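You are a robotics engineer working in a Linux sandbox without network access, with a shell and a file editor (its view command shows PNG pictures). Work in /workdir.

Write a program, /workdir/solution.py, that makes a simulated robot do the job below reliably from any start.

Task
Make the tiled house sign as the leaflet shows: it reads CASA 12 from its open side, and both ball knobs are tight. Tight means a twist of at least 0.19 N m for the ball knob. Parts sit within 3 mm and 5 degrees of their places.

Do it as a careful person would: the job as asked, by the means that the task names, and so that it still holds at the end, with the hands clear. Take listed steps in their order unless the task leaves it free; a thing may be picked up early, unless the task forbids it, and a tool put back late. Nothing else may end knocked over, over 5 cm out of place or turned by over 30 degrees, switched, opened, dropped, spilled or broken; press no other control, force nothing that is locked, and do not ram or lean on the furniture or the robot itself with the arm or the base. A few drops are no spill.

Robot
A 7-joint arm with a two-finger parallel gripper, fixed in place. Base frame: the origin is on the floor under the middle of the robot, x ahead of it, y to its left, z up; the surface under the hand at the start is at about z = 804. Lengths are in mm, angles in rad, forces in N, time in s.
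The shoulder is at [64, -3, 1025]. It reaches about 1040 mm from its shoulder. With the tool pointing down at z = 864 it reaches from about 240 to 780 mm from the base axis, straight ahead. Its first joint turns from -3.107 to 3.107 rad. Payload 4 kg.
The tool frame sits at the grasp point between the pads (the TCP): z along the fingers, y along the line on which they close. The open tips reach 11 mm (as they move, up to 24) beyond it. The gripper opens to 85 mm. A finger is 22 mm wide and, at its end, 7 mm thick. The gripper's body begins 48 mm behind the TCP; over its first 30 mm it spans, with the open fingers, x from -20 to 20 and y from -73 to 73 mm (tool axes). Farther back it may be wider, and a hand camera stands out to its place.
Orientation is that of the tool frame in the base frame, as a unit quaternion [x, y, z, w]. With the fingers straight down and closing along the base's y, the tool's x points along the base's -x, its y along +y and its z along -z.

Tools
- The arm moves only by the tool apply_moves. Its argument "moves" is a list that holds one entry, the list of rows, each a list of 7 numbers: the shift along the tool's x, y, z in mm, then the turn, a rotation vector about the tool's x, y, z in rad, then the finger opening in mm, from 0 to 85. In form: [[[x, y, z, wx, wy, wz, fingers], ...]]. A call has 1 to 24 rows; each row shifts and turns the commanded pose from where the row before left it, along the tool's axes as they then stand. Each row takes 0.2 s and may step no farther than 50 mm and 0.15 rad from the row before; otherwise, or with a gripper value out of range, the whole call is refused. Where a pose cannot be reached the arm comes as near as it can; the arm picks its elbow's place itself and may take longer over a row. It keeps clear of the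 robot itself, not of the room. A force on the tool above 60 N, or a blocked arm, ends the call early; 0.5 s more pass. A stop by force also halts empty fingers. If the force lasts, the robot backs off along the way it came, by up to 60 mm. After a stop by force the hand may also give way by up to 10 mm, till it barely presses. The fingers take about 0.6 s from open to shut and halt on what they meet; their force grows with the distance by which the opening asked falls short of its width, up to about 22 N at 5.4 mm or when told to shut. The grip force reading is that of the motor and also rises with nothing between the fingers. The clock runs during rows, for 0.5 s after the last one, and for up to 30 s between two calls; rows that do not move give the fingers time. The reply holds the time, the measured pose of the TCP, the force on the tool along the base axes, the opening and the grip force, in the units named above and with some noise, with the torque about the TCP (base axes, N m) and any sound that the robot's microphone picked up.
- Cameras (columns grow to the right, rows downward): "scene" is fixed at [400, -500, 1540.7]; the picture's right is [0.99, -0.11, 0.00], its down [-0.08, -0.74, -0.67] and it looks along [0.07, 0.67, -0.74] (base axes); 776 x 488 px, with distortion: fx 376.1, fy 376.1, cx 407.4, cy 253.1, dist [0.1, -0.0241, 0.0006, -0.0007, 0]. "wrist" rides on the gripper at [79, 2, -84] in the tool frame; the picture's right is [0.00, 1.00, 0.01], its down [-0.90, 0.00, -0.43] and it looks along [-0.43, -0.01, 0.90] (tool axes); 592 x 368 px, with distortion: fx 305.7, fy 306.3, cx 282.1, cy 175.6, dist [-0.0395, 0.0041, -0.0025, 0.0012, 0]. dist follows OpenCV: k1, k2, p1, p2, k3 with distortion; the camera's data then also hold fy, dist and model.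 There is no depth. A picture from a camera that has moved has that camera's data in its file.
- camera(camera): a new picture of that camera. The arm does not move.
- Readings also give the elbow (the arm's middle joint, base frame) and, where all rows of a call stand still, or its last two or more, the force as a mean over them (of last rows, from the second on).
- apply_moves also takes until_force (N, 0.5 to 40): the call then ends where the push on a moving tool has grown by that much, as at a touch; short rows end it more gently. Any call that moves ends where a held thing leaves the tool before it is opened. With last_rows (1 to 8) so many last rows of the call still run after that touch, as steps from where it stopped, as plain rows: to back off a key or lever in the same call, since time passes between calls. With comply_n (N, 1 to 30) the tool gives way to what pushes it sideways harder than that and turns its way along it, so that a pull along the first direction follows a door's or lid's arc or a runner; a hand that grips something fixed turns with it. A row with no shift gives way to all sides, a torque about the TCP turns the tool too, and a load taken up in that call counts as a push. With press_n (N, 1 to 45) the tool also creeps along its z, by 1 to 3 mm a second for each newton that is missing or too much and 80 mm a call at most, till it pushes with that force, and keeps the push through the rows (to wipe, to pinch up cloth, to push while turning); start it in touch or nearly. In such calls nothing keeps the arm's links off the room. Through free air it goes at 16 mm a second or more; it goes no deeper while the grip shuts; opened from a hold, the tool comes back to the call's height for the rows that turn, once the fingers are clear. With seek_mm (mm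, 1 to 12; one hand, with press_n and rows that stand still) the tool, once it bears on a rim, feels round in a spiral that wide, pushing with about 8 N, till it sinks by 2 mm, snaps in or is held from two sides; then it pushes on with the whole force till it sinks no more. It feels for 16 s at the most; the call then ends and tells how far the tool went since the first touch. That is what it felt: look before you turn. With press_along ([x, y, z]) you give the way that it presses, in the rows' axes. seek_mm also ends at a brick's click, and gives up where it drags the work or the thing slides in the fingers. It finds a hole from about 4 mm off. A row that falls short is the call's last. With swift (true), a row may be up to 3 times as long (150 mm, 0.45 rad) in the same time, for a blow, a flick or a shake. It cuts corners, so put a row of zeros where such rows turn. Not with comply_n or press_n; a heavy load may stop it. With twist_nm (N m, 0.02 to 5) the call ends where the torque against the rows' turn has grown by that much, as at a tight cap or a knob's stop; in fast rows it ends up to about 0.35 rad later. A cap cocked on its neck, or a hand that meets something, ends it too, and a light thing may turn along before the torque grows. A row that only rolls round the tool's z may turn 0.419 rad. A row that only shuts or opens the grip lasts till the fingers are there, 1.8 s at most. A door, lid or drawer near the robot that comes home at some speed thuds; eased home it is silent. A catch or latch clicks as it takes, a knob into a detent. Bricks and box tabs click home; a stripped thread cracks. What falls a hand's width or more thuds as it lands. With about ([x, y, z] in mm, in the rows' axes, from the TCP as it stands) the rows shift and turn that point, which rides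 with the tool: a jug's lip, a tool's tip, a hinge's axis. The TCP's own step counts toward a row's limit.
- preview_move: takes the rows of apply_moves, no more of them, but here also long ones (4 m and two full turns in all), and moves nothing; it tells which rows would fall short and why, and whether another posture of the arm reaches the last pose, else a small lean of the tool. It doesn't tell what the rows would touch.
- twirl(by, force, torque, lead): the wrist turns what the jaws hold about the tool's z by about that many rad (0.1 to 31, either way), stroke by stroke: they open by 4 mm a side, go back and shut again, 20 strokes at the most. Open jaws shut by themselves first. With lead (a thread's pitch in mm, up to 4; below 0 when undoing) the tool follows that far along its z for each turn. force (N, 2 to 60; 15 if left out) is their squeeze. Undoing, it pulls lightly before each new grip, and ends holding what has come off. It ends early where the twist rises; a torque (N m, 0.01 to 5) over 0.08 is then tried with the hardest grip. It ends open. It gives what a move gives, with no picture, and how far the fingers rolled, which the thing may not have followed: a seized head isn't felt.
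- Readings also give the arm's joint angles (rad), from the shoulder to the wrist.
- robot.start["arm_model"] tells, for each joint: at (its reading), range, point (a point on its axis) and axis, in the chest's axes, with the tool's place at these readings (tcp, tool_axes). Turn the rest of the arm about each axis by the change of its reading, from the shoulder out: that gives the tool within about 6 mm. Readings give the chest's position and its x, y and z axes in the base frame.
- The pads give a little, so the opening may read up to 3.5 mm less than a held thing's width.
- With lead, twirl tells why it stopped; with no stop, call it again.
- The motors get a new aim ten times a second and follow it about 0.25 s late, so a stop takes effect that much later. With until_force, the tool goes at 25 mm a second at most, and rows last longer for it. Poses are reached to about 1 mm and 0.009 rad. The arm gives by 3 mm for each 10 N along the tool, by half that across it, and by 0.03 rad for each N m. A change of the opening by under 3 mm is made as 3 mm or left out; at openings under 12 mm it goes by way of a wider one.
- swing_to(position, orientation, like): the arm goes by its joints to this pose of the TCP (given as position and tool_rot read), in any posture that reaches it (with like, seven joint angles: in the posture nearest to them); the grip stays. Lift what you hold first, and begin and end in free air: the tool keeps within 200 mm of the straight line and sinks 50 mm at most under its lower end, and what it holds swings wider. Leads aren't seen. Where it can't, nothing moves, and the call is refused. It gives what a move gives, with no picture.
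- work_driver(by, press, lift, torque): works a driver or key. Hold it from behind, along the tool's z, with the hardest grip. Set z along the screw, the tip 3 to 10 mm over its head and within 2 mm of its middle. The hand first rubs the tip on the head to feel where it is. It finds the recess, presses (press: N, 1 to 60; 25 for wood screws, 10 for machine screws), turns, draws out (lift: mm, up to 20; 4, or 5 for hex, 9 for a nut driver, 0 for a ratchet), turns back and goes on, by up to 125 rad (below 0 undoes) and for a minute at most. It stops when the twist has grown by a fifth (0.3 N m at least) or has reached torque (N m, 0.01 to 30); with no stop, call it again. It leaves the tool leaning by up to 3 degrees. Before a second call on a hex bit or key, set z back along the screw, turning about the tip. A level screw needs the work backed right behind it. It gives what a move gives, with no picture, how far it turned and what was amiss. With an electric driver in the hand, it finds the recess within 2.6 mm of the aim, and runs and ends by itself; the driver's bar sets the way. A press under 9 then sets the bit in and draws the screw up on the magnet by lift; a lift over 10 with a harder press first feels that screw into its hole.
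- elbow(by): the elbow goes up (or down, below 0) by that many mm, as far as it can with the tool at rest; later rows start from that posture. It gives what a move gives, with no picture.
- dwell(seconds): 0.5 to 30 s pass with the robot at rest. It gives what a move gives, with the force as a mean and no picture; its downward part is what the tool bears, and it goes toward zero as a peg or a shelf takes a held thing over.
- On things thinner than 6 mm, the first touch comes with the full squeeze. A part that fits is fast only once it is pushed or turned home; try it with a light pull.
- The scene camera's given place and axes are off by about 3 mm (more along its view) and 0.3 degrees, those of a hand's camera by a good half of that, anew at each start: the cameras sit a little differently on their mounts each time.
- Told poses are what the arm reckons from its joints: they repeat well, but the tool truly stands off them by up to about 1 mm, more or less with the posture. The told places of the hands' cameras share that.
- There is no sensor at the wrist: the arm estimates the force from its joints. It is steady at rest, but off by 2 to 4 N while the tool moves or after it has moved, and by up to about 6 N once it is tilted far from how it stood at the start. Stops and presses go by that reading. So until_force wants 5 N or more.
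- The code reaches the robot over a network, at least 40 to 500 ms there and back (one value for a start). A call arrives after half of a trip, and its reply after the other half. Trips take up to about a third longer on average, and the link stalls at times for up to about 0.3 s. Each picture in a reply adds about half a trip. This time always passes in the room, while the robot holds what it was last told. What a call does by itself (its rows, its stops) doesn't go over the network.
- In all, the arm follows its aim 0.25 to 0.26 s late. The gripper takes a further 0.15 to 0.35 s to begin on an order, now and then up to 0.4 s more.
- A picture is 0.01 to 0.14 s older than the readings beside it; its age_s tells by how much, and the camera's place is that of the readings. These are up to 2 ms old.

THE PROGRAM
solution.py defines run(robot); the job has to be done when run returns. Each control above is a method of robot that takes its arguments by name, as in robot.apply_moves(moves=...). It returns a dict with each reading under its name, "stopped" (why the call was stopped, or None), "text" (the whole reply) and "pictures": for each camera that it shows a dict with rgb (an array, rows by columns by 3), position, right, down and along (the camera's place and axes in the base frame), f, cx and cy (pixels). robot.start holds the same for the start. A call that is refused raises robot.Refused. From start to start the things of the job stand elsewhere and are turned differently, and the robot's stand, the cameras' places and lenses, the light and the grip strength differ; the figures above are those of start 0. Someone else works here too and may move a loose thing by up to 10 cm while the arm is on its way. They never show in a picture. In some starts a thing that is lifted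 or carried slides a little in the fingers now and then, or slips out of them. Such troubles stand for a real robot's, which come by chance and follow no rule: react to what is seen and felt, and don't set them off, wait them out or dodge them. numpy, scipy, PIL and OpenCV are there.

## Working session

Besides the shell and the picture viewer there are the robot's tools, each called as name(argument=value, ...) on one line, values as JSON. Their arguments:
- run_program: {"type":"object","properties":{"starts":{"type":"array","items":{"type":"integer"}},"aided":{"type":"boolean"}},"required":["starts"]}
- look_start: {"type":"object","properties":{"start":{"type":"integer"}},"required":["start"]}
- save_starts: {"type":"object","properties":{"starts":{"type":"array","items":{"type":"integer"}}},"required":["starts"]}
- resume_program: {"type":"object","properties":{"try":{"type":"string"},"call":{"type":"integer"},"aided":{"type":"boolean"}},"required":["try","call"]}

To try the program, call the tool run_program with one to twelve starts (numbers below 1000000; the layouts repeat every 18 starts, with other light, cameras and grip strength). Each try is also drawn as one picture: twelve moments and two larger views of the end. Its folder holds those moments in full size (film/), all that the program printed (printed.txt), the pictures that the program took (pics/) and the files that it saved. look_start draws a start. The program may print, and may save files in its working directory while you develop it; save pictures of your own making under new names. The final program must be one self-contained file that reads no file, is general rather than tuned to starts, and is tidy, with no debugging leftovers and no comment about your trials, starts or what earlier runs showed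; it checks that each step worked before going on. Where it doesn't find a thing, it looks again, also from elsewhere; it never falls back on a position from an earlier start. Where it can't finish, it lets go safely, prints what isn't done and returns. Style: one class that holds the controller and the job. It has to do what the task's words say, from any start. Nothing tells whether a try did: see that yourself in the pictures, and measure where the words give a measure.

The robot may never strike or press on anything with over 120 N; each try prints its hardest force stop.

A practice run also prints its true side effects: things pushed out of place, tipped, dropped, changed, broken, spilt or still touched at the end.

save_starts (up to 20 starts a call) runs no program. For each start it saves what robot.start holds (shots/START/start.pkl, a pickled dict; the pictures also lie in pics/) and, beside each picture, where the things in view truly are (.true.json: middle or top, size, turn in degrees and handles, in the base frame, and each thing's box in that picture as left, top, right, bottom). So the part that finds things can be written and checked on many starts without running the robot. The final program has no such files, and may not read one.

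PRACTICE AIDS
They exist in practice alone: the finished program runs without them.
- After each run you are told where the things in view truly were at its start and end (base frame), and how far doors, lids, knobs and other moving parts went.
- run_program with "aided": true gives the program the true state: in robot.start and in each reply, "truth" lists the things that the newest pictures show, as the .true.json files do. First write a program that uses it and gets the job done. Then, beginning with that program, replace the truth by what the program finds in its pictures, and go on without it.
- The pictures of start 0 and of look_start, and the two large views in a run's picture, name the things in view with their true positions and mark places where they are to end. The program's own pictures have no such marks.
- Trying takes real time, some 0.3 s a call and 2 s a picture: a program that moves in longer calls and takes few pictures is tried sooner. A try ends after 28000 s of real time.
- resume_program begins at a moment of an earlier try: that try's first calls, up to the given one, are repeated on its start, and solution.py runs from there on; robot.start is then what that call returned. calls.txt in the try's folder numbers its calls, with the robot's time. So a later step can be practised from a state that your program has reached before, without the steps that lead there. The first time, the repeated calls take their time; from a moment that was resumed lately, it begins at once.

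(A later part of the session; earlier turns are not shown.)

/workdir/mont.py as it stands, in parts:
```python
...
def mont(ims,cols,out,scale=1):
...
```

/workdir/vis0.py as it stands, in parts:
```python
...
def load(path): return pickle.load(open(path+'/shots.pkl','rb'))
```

```bash
cd /workdir && ls && cat src/0_head.py src/1_geometry.py && cat tmp/collect.py
```

```text
base.py
cal0.py
g1.py
g2.py
g3.py
mont.py
pics
runs
shots
solution.py
src
start0
tmp
vis0.py
"""Assembles the tiled house sign: nine tiles, two pillars, the top rail and two ball knobs.

Lengths are in mm and angles in rad unless a name or comment says degrees.  A pose is a
4 x 4 matrix.  Everything is measured with the wrist camera against models of the parts.
"""
import itertools
from types import SimpleNamespace as Record

import cv2
import numpy as np
from scipy import ndimage
from scipy.optimize import least_squares
from scipy.spatial.transform import Rotation

# ---------------------------------------------------------------------------- geometry

EX, EY, EZ = np.eye(3)


def norm(v):
    return np.linalg.norm(v, axis=-1)


def unit(v):
    v = np.asarray(v, float)
    return v / np.maximum(norm(v), 1e-9)[..., None]


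def rot(vector):
    return Rotation.from_rotvec(vector).as_matrix()


def rotvec(matrix):
    return Rotation.from_matrix(matrix).as_rotvec()


def pose(place=(0, 0, 0), axes=np.eye(3)):
    """Builds one pose, or a stack of them."""
    place, axes = np.asarray(place, float), np.asarray(axes, float)
    out = np.zeros(np.broadcast_shapes(place.shape[:-1], axes.shape[:-2]) + (4, 4))
    out[..., :3, :3], out[..., :3, 3], out[..., 3, 3] = axes, place, 1
    return out


def inverse(at):
    return np.linalg.inv(at)


def apply(at, points):
    """Takes points from a pose's own axes to the axes it is given in."""
    points = np.asarray(points, float)
    place = at[..., :3, 3] if points.ndim == 1 or at.ndim == 2 else at[..., None, :3, 3]
    return points @ np.swapaxes(at[..., :3, :3], -1, -2) + place


def shifted(at, by):
    return pose(at[..., :3, 3] + by, at[..., :3, :3])


def raised(at, height):
    """The same pose, no lower than the given height."""
    return shifted(at, np.maximum(height - at[..., 2, 3], 0)[..., None] * EZ)


def yaw_of(direction):
    return np.arctan2(direction[..., 1], direction[..., 0])


def pointing(heading, pitch=0.0, roll=0.0):
    """Tool axes, fingers down, with the camera looking along the heading (all in degrees).

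    A positive pitch swings the fingers toward the heading and so lowers the camera.
    """
    angles = np.stack(np.broadcast_arrays(heading, -np.asarray(pitch), roll), -1)
    return Rotation.from_euler("ZYX", angles, degrees=True).as_matrix() @ np.diag([-1.0, 1, -1])


def combos(*choices):
    """Every combination of the choices, one array for each."""
    return np.array(list(itertools.product(*choices)), float).T


def tip_reach(gap):
    """How far the finger tips stand beyond the TCP at an opening."""
    return np.sqrt(57.15 ** 2 - (gap / 2 - 5) ** 2) - 32.85


def split_turn(axes):
    """Splits tool axes into a heading and the lean of the fingers from straight down."""
    fingers = axes[:, 2]
    hinge = np.cross(-EZ, fingers)
    lean = unit(hinge) * np.arctan2(norm(hinge), -fingers[2])
    return yaw_of(-rot(-lean) @ axes[:, 0]), lean


def path_between(start, end, step, turn, laps=0):
    """Evenly spaced poses from start to end; laps adds whole turns about the vertical."""
    (head0, lean0), (head1, lean1) = split_turn(start[:3, :3]), split_turn(end[:3, :3])
    sweep = (head1 - head0 + np.pi) % (2 * np.pi) - np.pi + 2 * np.pi * laps
    shift = end[:3, 3] - start[:3, 3]
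    count = int(np.ceil(max(1, norm(shift) / step, (abs(sweep) + norm(lean1 - lean0)) / turn)))
    part = np.linspace(0, 1, count + 1)
    axes = rot(lean0 + np.outer(part, lean1 - lean0)) @ pointing(np.degrees(head0 + part * sweep))
    return pose(start[:3, 3] + np.outer(part, shift), axes)


def measure_arm(start):
    """The shoulder's place and the link lengths, from the robot's own arm model."""
    model = start["arm_model"]
    point, axis = np.array(model["point"]), unit(model["axis"])
    chest = np.array(start["chest position"])
    return Record(shoulder=chest + [point[0, 0], point[0, 1], point[1, 2]],
                  upper=abs((point[3] - point[1]) @ axis[2]),
                  fore=abs((point[5] - point[3]) @ axis[4]),
                  hand=norm(model["tcp"] - point[5]))


def posture(arm, tools):
    """Rough elbow-up joint angles for tool poses."""
    fingers = tools[..., :3, 2]
    wrist = tools[..., :3, 3] - arm.hand * fingers - arm.shoulder
    q1 = yaw_of(wrist)
    bend = (norm(wrist) ** 2 - arm.upper ** 2 - arm.fore ** 2) / (2 * arm.upper * arm.fore)
    q4 = np.arccos(np.clip(bend, -1, 1))
    q2 = (np.arctan2(norm(wrist[..., :2]), wrist[..., 2])
          - np.arctan2(arm.fore * np.sin(q4), arm.upper + arm.fore * np.cos(q4)))
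    slope = q2 + q4
    fore = np.stack([np.sin(slope) * np.cos(q1), np.sin(slope) * np.sin(q1), np.cos(slope)], -1)
    side = np.stack([-np.sin(q1), np.cos(q1), 0 * q1], -1)
    hinge = unit(np.cross(fore, fingers))
    q5 = np.arctan2((np.cross(hinge, side) * fore).sum(-1), (hinge * side).sum(-1))
    q6 = np.arccos(np.clip((fore * fingers).sum(-1), -1, 1))
    q7 = np.arctan2((hinge * tools[..., :3, 0]).sum(-1), -(hinge * tools[..., :3, 1]).sum(-1))
    return np.stack([q1, q2, 0 * q1, q4, q5, q6, q7], -1)


def slack(arm, tools):
    """The least angle left to a joint's end or to a stretched joint; below 0 is out of reach."""
    q = posture(arm, tools)
    low = np.array([-2.5, -1.0, -3.0, 0.15, -2.6, 0.15, -2.9])
    high = np.array([2.5, 2.0, 3.0, 2.45, 2.6, 1.98, 2.9])
    return np.minimum(q - low, high - q).min(-1)


import pickle
class C:
    def __init__(s,robot):
        s.robot=robot; s.arm=measure_arm(robot.start); s.note(robot.start); s.opening=85.; s.shots={'start':robot.start}; s.f=open('log.txt','w')
        w=robot.start['pictures']['wrist']; s.camera=inverse(s.tool)@pose(w['position'],np.array([w['right'],w['down'],w['along']]).T)
    def note(s,o):
        s.o=o; s.tool=pose(o['position'],Rotation.from_quat(o['tool_rot']).as_matrix())
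    def follow(s,path):
        steps=inverse(path[:-1])@path[1:]
        rows=np.c_[steps[:,:3,3],rotvec(steps[:,:3,:3]),np.full(len(steps),s.opening)].tolist()
        for k in range(0,len(rows),24):
            s.note(s.robot.apply_moves(moves=[rows[k:k+24]]))
            if s.o['stopped'] or 'out of reach' in s.o['text']: print(s.o['text'],file=s.f); return False
        return True
    def travel(s,T):
        paths=[path_between(s.tool,T,45,.145,l) for l in(0,-1,1)]
        ok=[p for p in paths if abs(np.unwrap(np.r_[s.o['joint angles'][6],posture(s.arm,p)[:,6]])[-1])<np.pi]
        if not(ok and s.follow(ok[0])):
            print('swing',file=s.f)
            s.note(s.robot.swing_to(position=T[:3,3].tolist(),orientation=Rotation.from_matrix(T[:3,:3]).as_quat().tolist(),like=posture(s.arm,T).tolist()))
        q=posture(s.arm,s.tool); dz=s.arm.shoulder[2]+s.arm.upper*np.cos(q[1])-s.o['elbow'][2]
        print(s.o['time_s'],T[:3,3].round(),q.round(2),s.o['joint angles'],round(dz),file=s.f)
    def snap(s,name):
        s.note(s.robot.dwell(seconds=.5)); o=s.robot.camera(camera='wrist'); o['pose']=s.o; s.shots[name]=o; return o
    def look(s,name,eye,target,headings=np.arange(0,360,15),zmin=950):
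        axes=pointing(*combos(headings,np.arange(-45,31,7.5),(-30,-15,0,15,30)))
        eye=np.array(eye,float); h0=posture(s.arm,s.tool)
        for k in range(20):
            tools=pose(eye-axes@s.camera[:3,3],axes)
            d=apply(inverse(tools@s.camera),target); d=d[:,:2]/np.maximum(d[:,2:],1)
            off=np.hypot(d[:,0]*.6,d[:,1]+.12)
            cost=4*off+.25*abs(posture(s.arm,tools)-h0)[:,4:].sum(1)+.5*np.arccos(-axes[:,2,2].clip(-1,1))+1e3*((slack(s.arm,tools)<.1)|(tools[:,2,3]<zmin)|(off>.3))
            if cost.min()<1e3: break
            eye=eye+15*unit((s.arm.shoulder-eye)*[1,1,0])
        print(name,k,end=' ',file=s.f); s.travel(tools[cost.argmin()]); return s.snap(name)
def run(robot):
    a=C(robot)
    ys=[-330,-130,70,270,470]
    if a.tool[1,3]>70: ys=ys[::-1]
    T={}
    for k,y in enumerate(ys):
        R=pointing(180,-25); a.travel(pose([490+60*(k%2),y,1210]-R@a.camera[:3,3],R)); o=a.snap('over%d'%k)
        for t in o['truth']: T[(t['name'],round(t['centre'][0]/30),round(t['centre'][1]/30))]=t
    T=list(T.values())
    fr=[t for t in T if t['name']=='sign frame'][0]; z=fr['foot_top_z'][0]
    yaw=np.radians(fr['yaw'] if fr['yaw']<0 else fr['yaw']-180); B=pose([*fr['centre'][:2],z],rot(EZ*yaw))
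    for side in ([-1,1] if ys[-1]>0 else [1,-1]):
        for k,(eye,tg) in enumerate([((440,130,270),(380,-80,45)),((290,140,270),(330,-80,45)),((290,-300,270),(330,-90,45)),((440,-300,270),(380,-90,45))]):
            a.look('rack%d_%d'%(side,k),apply(B,np.multiply(eye,[side,1,1])),apply(B,np.multiply(tg,[side,1,1])))
        mine=[t for t in T if apply(inverse(B),t['centre'])[0]*side>0]
        for k,t in enumerate([t for t in mine if t['name'].endswith('tile')][:2]+[t for t in mine if t['name'] in('pillar','ball knob')]):
            h,p=combos((t['yaw'],t['yaw']+180),np.arange(-30,21,5)); tools=pose(np.array(t['centre'])+[0,0,85 if 'knob' not in t['name'] else 120],pointing(h,p))
            cost=abs(p+2)+abs(posture(a.arm,tools)[:,6])+1e3*(slack(a.arm,tools)<.1)
            if cost.min()<1e3:
                a.opening=22 if 'tile' in t['name'] else 40
                a.travel(tools[cost.argmin()]); a.snap('hover%d_%d'%(side,k))['target']=t
        a.opening=85; a.travel(shifted(a.tool,EZ*15))
        a.look('frame%d'%side,apply(B,[side*230,-60,250]),apply(B,[side*150,-40,0]),headings=[90*side+d for d in(-15,0,15)])
    a.shots['things']=T
    pickle.dump(a.shots,open('shots.pkl','wb')); a.f.close()
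```

```bash
cd /workdir && cat vis0.py cal0.py mont.py && ls runs runs/011_start0
```

```text
import numpy as np, cv2, pickle
from types import SimpleNamespace as Thing
from scipy.spatial.transform import Rotation as Rot
from scipy.optimize import least_squares
def unit(v):
    v=np.asarray(v,float); return v/np.linalg.norm(v,axis=-1,keepdims=True)
def rot(v): return Rot.from_rotvec(v).as_matrix()
def rotvec(R): return Rot.from_matrix(R).as_rotvec()
def make_view(o,fix=np.zeros(6)):
    w=o['pictures']['wrist']; pose=o.get('pose',o)
    A=Rot.from_matrix(np.array([w['right'],w['down'],w['along']]).T).as_matrix()
    v=Thing(rgb=w['rgb'],c0=np.array(w['position'],float),A0=A,K=np.array([[w['f'],0,w['cx']],[0,w['fy'],w['cy']],[0,0,1]]),dist=np.array(w['dist'],float),
      p=np.array(pose['position']),R=Rot.from_quat(pose['tool_rot']).as_matrix(),gap=pose['finger_gap'],q=pose['joint angles'])
    mount(v,fix); return v
def mount(v,fix):
    v.c=v.c0+v.A0@fix[:3]; v.A=v.A0@rot(fix[3:])
def project(v,P):
    X=(np.asarray(P,float)-v.c)@v.A; z=np.maximum(X[...,2],1e-3); x=X[...,0]/z; y=X[...,1]/z
    k1,k2,p1,p2,k3=v.dist; r=np.minimum(x*x+y*y,3); s=1+r*(k1+r*(k2+r*k3))
    return np.stack([(x*s+2*p1*x*y+p2*(r+2*x*x))*v.K[0,0]+v.K[0,2],(y*s+p1*(r+2*y*y)+2*p2*x*y)*v.K[1,1]+v.K[1,2]],-1)
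def norm_rays(v,uv):
    n=cv2.undistortPoints(np.asarray(uv,float).reshape(-1,1,2),v.K,v.dist).reshape(-1,2)
    return unit(np.c_[n,np.ones(len(n))])
def rays(v,uv): return norm_rays(v,uv)@v.A.T
def onplane(v,uv,z):
    r=rays(v,uv); return v.c+r*((z-v.c[2])/r[:,2])[:,None]
def warp(v,P,img=None,interp=cv2.INTER_LINEAR):
    uv=project(v,P).astype(np.float32)
    return cv2.remap(v.rgb if img is None else img,uv[...,0],uv[...,1],interp)
def load(path): return pickle.load(open(path+'/shots.pkl','rb'))
from vis0 import *
import sys,itertools
def feats(v):
    g=cv2.cvtColor(v.rgb,cv2.COLOR_RGB2GRAY)
    k,d=cv2.SIFT_create(1500,contrastThreshold=.008).detectAndCompute(g,None)
    v.uv=np.array([x.pt for x in k])-.25; v.des=d; v.n=norm_rays(v,v.uv)
def cal(path,verbose=True,skip=('hover','g8','g6','g4','g2','g1','g7','g0')):
    d=load(path); names=[k for k in d if not k.startswith(skip)]; V=[make_view(d[k]) for k in names]
    for v in V: feats(v)
    I=[];J=[];N1=[];N2=[]
    bf=cv2.BFMatcher()
    for i,j in itertools.combinations(range(len(V)),2):
        a,b=V[i],V[j]
        if not 25<np.linalg.norm(a.c-b.c)<420: continue
        m=[(x.queryIdx,x.trainIdx) for x,y in bf.knnMatch(a.des,b.des,2) if x.distance<.7*y.distance]
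        if len(m)<8: continue
        m=np.array(m); r1=a.n[m[:,0]]@a.A.T; r2=b.n[m[:,1]]@b.A.T
        n=np.cross(r1,r2); nn=np.linalg.norm(n,axis=1); B=b.c-a.c
        gap=n@B/nn; t1=(np.cross(B,r2)*n).sum(1)/nn**2; z=a.c[2]+t1*r1[:,2]
        ok=(abs(gap)<9)&(z>770)&(z<1000)&(t1>100)&(t1<650)&(nn>.1)
        if ok.sum()<8: continue
        m=m[ok][:: max(1,ok.sum()//60)]
        I+=[i]*len(m);J+=[j]*len(m);N1.append(a.n[m[:,0]]);N2.append(b.n[m[:,1]])
    I=np.array(I);J=np.array(J);N1=np.vstack(N1);N2=np.vstack(N2)
    C0=np.array([v.c0 for v in V]);A0=np.array([v.A0 for v in V])
    def geo(x,off=None):
        C=C0+A0@x[:3]; A=A0@rot(x[3:6]/1000)
        if off is not None: C=C+off[:,:3]; A=rot(off[:,3:]/1000)@A
        r1=np.einsum('nij,nj->ni',A[I],N1); r2=np.einsum('nij,nj->ni',A[J],N2); B=C[J]-C[I]
        n=np.cross(r1,r2); nn=np.linalg.norm(n,axis=1)
        t1=(np.cross(B,r2)*n).sum(1)/nn**2; t2=(np.cross(B,r1)*n).sum(1)/nn**2
        z=(C[I,2]+t1*r1[:,2]+C[J,2]+t2*r2[:,2])/2
        return (n*B).sum(1)/nn,z,nn,np.hypot(t1,t2)/350
    def res(x,off=None):
        g,z,nn,s=geo(x,off); return np.r_[g/s,((z-x[6])*nn/s)[pl],x[:3]/1.5*.4,x[3:6]/3*.4]
    pl=np.zeros(len(I),bool); x=least_squares(res,np.zeros(7),loss='soft_l1',f_scale=.5).x
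    g,z,nn,s=geo(x); zs=np.arange(780,825,.25); h=np.array([np.exp(-(z-a)**2/2).sum() for a in zs])
    pk=[i for i in range(1,len(zs)-1) if h[i]>=h[i-1] and h[i]>=h[i+1] and h[i]>.4*h.max()]
    x[6]=zs[pk[0]]; pl=(abs(z-x[6])<2.5)&(nn>.25)
    x=least_squares(res,x,loss='cauchy',f_scale=.5).x
    zt=[t for t in d['start']['truth'] if t['name']=='sign frame'][0]['foot_top_z'][0]
    g,z,nn,s=geo(x)
    print(path,len(I),pl.sum(),np.round(x,2),'true z',zt,'mad',np.median(abs(g/s)).round(3))
    f=lambda y:np.r_[res(y[:7],y[7:].reshape(-1,6)),y[7:]*.4/.6]
    y=least_squares(f,np.r_[x,np.zeros(6*len(V))],loss='soft_l1',f_scale=.4,max_nfev=25).x
    off=y[7:].reshape(-1,6); g,z,nn,s=geo(y[:7],off)
    print('   with offsets',np.round(y[:7],2),'mad',np.median(abs(g/s)).round(3),'std',off.std(0).round(2))
    if verbose:
        for k,o in zip(names,off): print('    ',k,o.round(2))
    for v,o in zip(V,off):
        mount(v,np.r_[y[:3],y[3:6]/1000]); v.c=v.c+o[:3]; v.A=rot(o[3:]/1000)@v.A
    return dict(zip(names,V)),y[:7]
if __name__=='__main__':
    for p in sys.argv[1:]:
        r=cal(p,p.endswith('t0')); pickle.dump(r,open(p+'/cal.pkl','wb'))
import sys,cv2,numpy as np,glob
def mont(ims,cols,out,scale=1):
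    ims=[cv2.resize(i,None,fx=scale,fy=scale,interpolation=cv2.INTER_CUBIC if scale>=1 else cv2.INTER_AREA) for i in ims]
    h=max(i.shape[0] for i in ims);w=max(i.shape[1] for i in ims)
    rows=(len(ims)+cols-1)//cols
    M=np.zeros((rows*h,cols*w,3),np.uint8)
    for k,i in enumerate(ims):
        if i.ndim==2: i=np.dstack([i]*3)
        M[k//cols*h:k//cols*h+i.shape[0],k%cols*w:k%cols*w+i.shape[1]]=i
    cv2.imwrite(out,M)
if __name__=='__main__':
    mont([cv2.imread(f) for f in sys.argv[3:]],int(sys.argv[1]),'tmp/m.png',float(sys.argv[2]))
runs:
002_start1
003_start0
004_start0
007_start0
008_start1
008_start2
008_start3
009_start0
010_start0
011_start0
011_start1
011_start12
011_start13
011_start14
011_start17
011_start2
011_start3
011_start4
011_start5
011_start6
011_start9

runs/011_start0:
calls.txt
film
film.png
log.txt
pics
printed.txt
shots.pkl
solution.py
```

View /workdir/start0/pics/000_scene.png

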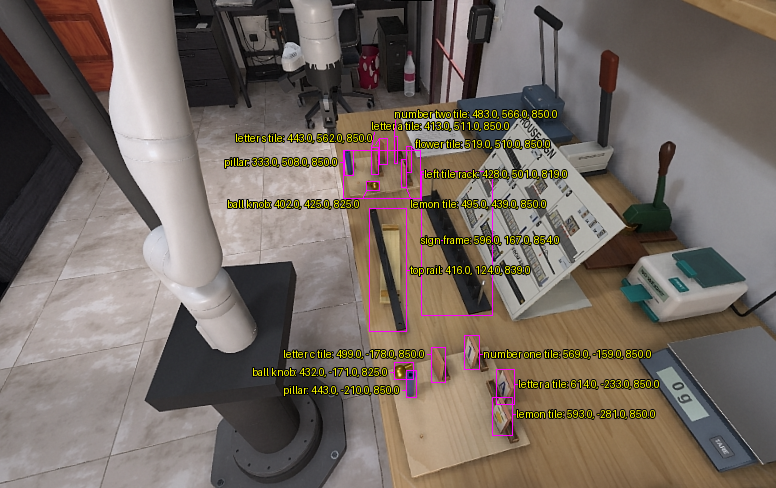

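```bash
cd /workdir && cat > tmp/show.py <<'E'
import sys; sys.path.insert(0,'.')
from vis0 import *; from mont import mont
d=load(sys.argv[1]); ks=[k for k in d if k!='things' and k.startswith(tuple(sys.argv[2].split(',')))]
print(ks)
ims=[]
for k in ks:
    im=d[k]['pictures']['wrist']['rgb'][...,::-1].copy(); cv2.putText(im,k,(5,15),0,.5,(0,255,0),1); ims.append(im)
mont(ims,int(sys.argv[3]),'tmp/m.png',float(sys.argv[4]))
E
python3 tmp/show.py runs/011_start0 start,over,rack,frame 4 0.85; cat runs/011_start0/log.txt | cut -c1-60
```

```text
['start', 'over0', 'over1', 'over2', 'over3', 'over4', 'rack1_0', 'rack1_1', 'rack1_2', 'rack1_3', 'frame1', 'rack-1_0', 'rack-1_1', 'rack-1_2', 'rack-1_3', 'frame-1']
6.3 [ 453.  473. 1101.] [ 1.06  0.56  0.    1.    0.39  1.36
9.1 [ 513.  273. 1101.] [ 0.7   0.27  0.    1.46  0.31  1.09
12.7 [ 453.   73. 1101.] [ 0.27 -0.08  0.    1.86  0.14  0.9
15.8 [ 513. -127. 1101.] [-0.38  0.09 -0.    1.68 -0.2   0.9
18.7 [ 453. -327. 1101.] [-0.9   0.26 -0.    1.47 -0.38  1.1
rack1_0 3 22.2 [ 645. -234. 1004.] [-0.25  1.   -0.    0.42 
rack1_1 0 25.4 [ 680. -122. 1004.] [-0.07  0.98 -0.    0.46 
rack1_2 0 33.7 [ 441. -154. 1031.] [-0.4  -0.03 -0.    2.06 
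rack1_3 0 37.4 [ 457. -288. 1029.] [-0.92  0.41 -0.    1.51 
43.0 [ 593. -281.  935.] [-0.49  0.79 -0.    1.02  0.    1.3
45.4 [ 569. -159.  935.] [-0.3   0.61 -0.    1.37  0.01  1.1
49.9 [ 443. -210.  935.] [-0.5   0.41 -0.    1.71  0.    1.0
54.1 [ 432. -171.  945.] [-0.43  0.35 -0.    1.78  0.    1.0
56.6 [ 432. -170.  960.] [-0.43  0.33 -0.    1.76  0.    1.0
frame1 0 58.5 [567.  11. 971.] [ 0.02  0.54  0.    1.38  0. 
rack-1_0 6 time_s: 63.0
position: [554.9, 307.6, 979.8]
tool_rot: [0.991, -0.102, -0.035, -0.08]
wrist_force: [-0.2, 0.8, 0.6]
moment: [-0.01, 0.12, -0.14]
finger_gap: 85.2
grip_force: 0.1
joint angles: [3.063, -1.052, 1.676, 1.133, 0.93, 1.581, -1.
elbow: [421.9, -16.0, 1238.9]
out of reach, approached as far as the arm can: row 12 (row 
joints allow a turn about the tool's z of: [1.745, -4.363]
chest position: [-0.1, -0.0, 1024.9]
chest axes: [[1.0, 0.0, 0.0], [0.0, 1.0, 0.0], [0.0, 0.0, 1.
swing
71.7 [542. 524. 984.] [ 0.71  1.05  0.    0.38 -0.27  1.61  
rack-1_1 2 74.3 [595. 436. 993.] [ 0.45  1.12  0.    0.28 -0
rack-1_2 0 80.5 [ 368.  437. 1029.] [1.08 0.28 0.   1.69 0.3
rack-1_3 0 83.7 [ 352.  571. 1031.] [1.32 0.89 0.   0.63 0.4
88.1 [443. 562. 935.] [0.97 1.06 0.   0.46 0.   1.62 1.  ] [
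90.5 [519. 510. 935.] [ 0.84  1.08  0.    0.43 -0.    1.63  
95.2 [333. 508. 935.] [ 1.08  0.72  0.    1.16 -0.    1.26 -
98.7 [402. 425. 945.] [ 0.89  0.64  0.    1.29  0.    1.22 -
101.3 [402. 425. 960.] [ 0.89  0.63  0.    1.26  0.    1.26 
frame-1 0 104.0 [526. 310. 971.] [ 0.59  0.65  0.    1.17 -0
```

View /workdir/tmp/m.png

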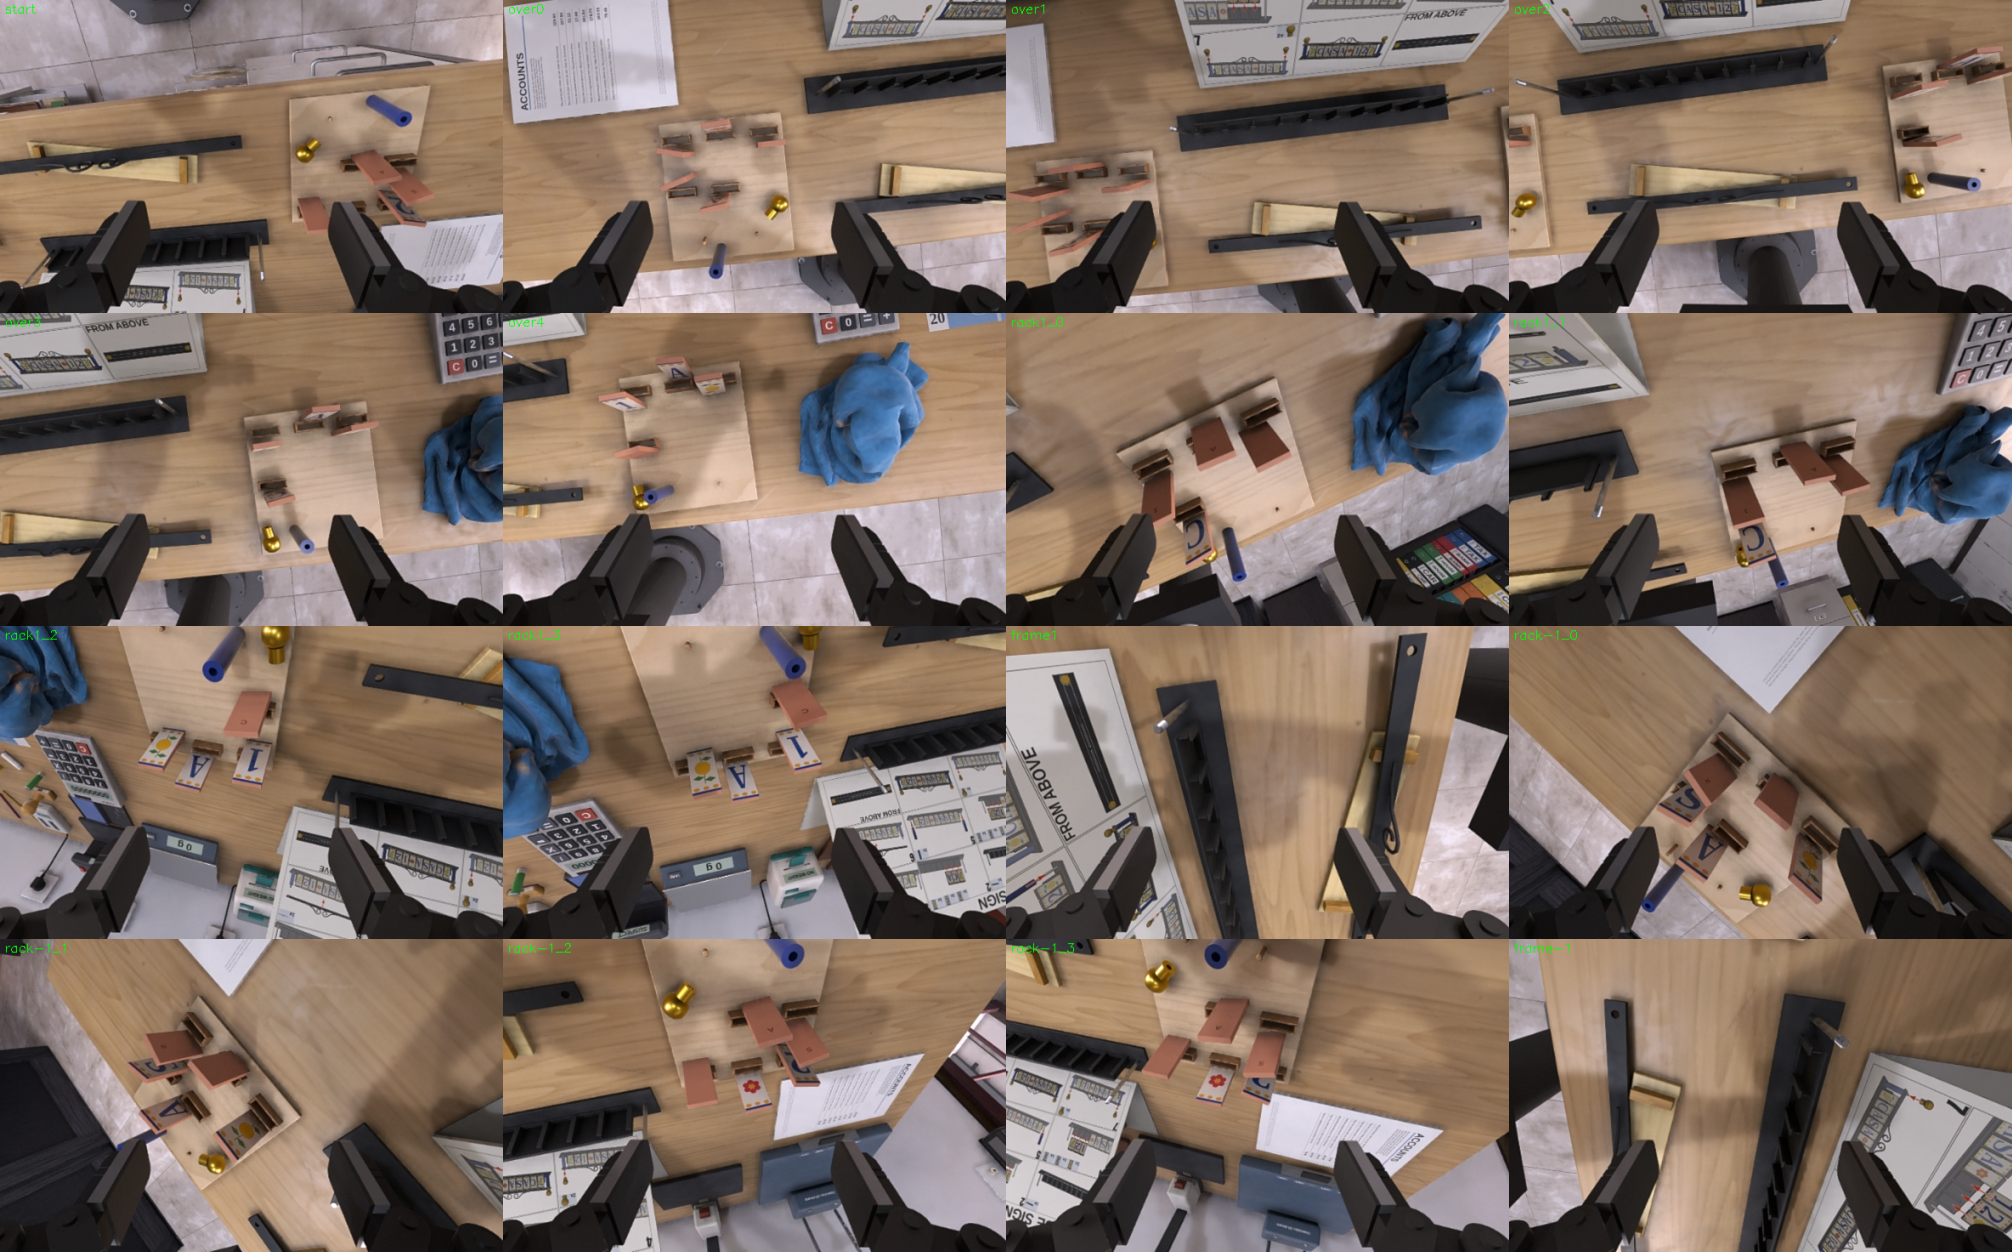

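```bash
cd /workdir && cat > tmp/show2.py <<'E'
import sys,glob; sys.path.insert(0,'.')
from vis0 import *; from mont import mont
ims=[]
for s in [1,2,3,4,5,6,9,12,13,14,17,0]:
  d=load('runs/011_start%d'%s)
  for k in sys.argv[1].split(','):
    if k not in d: continue
    im=d[k]['pictures']['wrist']['rgb'][...,::-1].copy(); cv2.putText(im,'%d %s'%(s,k),(5,15),0,.5,(0,255,0),1); ims.append(im)
mont(ims,int(sys.argv[2]),'tmp/m.png',float(sys.argv[3]))
E
python3 tmp/show2.py rack1_1,hover1_0 4 0.8
sed -i "s/skip=('hover',/skip=('things','hover',/" cal0.py; (python3 cal0.py runs/011_start{1,2,3,4,5,6} > tmp/c1.txt &  python3 cal0.py runs/011_start{9,12,13,14,17,0} > tmp/c2.txt; wait); grep -v "^     " tmp/c1.txt tmp/c2.txt | cut -d: -f2
```

```text
runs/011_start1 654 175 [-1.170e+00  5.000e-01 -3.000e-01  1.500e-01  7.900e-01  2.000e-02
  8.084e+02] true z 809.0 mad 0.265
   with offsets [-9.400e-01  8.000e-01 -2.700e-01  5.300e-01  3.800e-01 -5.200e-01
  8.086e+02] mad 0.234 std [0.3  0.19 0.37 0.17 0.41 0.34]
runs/011_start2 556 102 [-1.4900e+00  3.2000e-01  2.2300e+00  1.3600e+00  2.5700e+00 -5.9700e+00
  7.9945e+02] true z 799.0 mad 0.249
   with offsets [-1.0200e+00  2.9000e-01  1.3000e+00  9.1000e-01  1.5800e+00 -4.8200e+00
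  8.0034e+02] mad 0.185 std [0.33 0.26 0.34 0.19 0.37 0.35]
runs/011_start3 542 29 [-2.26e+00  5.80e-01  1.04e+00  3.10e-01  1.90e+00 -6.20e-01  7.99e+02] true z 799.0 mad 0.283
   with offsets [-2.4900e+00  7.2000e-01  6.3000e-01  4.8000e-01  2.6400e+00 -8.3000e-01
  7.9917e+02] mad 0.205 std [0.18 0.17 0.3  0.26 0.2  0.3 ]
runs/011_start4 591 82 [-5.3000e-01  1.8000e-01  1.8400e+00  1.5700e+00  1.3000e+00 -1.3500e+00
  8.0187e+02] true z 802.0 mad 0.266
   with offsets [-2.0000e-01  1.8000e-01  1.8000e+00  1.5000e+00  5.8000e-01 -1.6100e+00
  8.0212e+02] mad 0.223 std [0.19 0.25 0.31 0.19 0.14 0.17]
runs/011_start5 662 189 [-2.2900e+00  1.4500e+00  1.1700e+00 -1.7000e-01  7.1000e-01 -4.7600e+00
  7.9407e+02] true z 794.0 mad 0.213
   with offsets [-1.8900e+00  1.3600e+00  6.4000e-01 -9.5000e-01 -3.1000e-01 -4.5500e+00
  7.9447e+02] mad 0.16 std [0.24 0.2  0.24 0.15 0.23 0.3 ]
runs/011_start6 966 244 [ 4.0000e-02  1.9500e+00 -1.0300e+00 -4.5000e-01 -7.3000e-01  7.8000e-01
  8.0646e+02] true z 806.0 mad 0.251
   with offsets [ 5.8000e-01  2.2700e+00 -8.1000e-01  4.4000e-01 -2.0700e+00  1.3000e+00
  8.0652e+02] mad 0.213 std [0.2  0.21 0.18 0.27 0.15 0.45]
runs/011_start9 653 54 [-2.5000e-01  1.0000e+00 -3.6000e-01  7.4000e-01  2.4800e+00  3.4400e+00
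  8.0923e+02] true z 808.0 mad 0.262
   with offsets [ 3.8000e-01  2.0300e+00 -2.5000e-01  3.1200e+00  8.4000e-01  3.2100e+00
  8.0902e+02] mad 0.24 std [0.11 0.37 0.39 0.15 0.13 0.22]
runs/011_start12 823 90 [-3.6000e-01  1.2400e+00  2.5200e+00  1.2000e-01  3.0300e+00  7.3000e-01
  8.0997e+02] true z 810.0 mad 0.202
   with offsets [-2.000e-01  1.760e+00  2.310e+00  1.550e+00  2.510e+00  1.220e+00
  8.101e+02] mad 0.188 std [0.19 0.18 0.25 0.31 0.2  0.32]
runs/011_start13 566 77 [-3.7000e-01  9.4000e-01  3.3000e-01 -2.5300e+00 -4.3000e-01 -5.4000e-01
  8.0819e+02] true z 809.0 mad 0.29
   with offsets [-6.400e-01  1.500e+00  6.800e-01 -1.170e+00  4.300e-01 -1.140e+00
  8.083e+02] mad 0.252 std [0.19 0.2  0.36 0.38 0.23 0.35]
runs/011_start14 602 60 [-2.3800e+00  1.0500e+00 -2.4000e-01 -8.5000e-01  1.2300e+00 -1.5300e+00
  7.9409e+02] true z 794.0 mad 0.207
   with offsets [ -2.44   1.22  -0.92  -0.95   1.74  -2.51 794.53] mad 0.188 std [0.19 0.23 0.52 0.28 0.13 0.3 ]
runs/011_start17 521 45 [-1.0900e+00  8.6000e-01  4.1800e+00 -2.4000e-01  1.0400e+00 -3.5400e+00
  8.1041e+02] true z 809.0 mad 0.25
   with offsets [-8.2000e-01  1.1300e+00  2.7200e+00 -2.7000e-01  2.3000e-01 -3.8700e+00
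  8.1119e+02] mad 0.189 std [0.35 0.27 0.7  0.23 0.13 0.36]
runs/011_start0 745 201 [-1.4000e+00  9.1000e-01 -9.2000e-01 -3.4000e-01  2.6500e+00 -1.3200e+00
  8.0418e+02] true z 804.0 mad 0.201
   with offsets [-1.2500e+00  4.9000e-01 -7.8000e-01 -1.2700e+00  2.1600e+00 -1.2300e+00
  8.0415e+02] mad 0.186 std [0.28 0.32 0.26 0.2  0.29 0.28]
```

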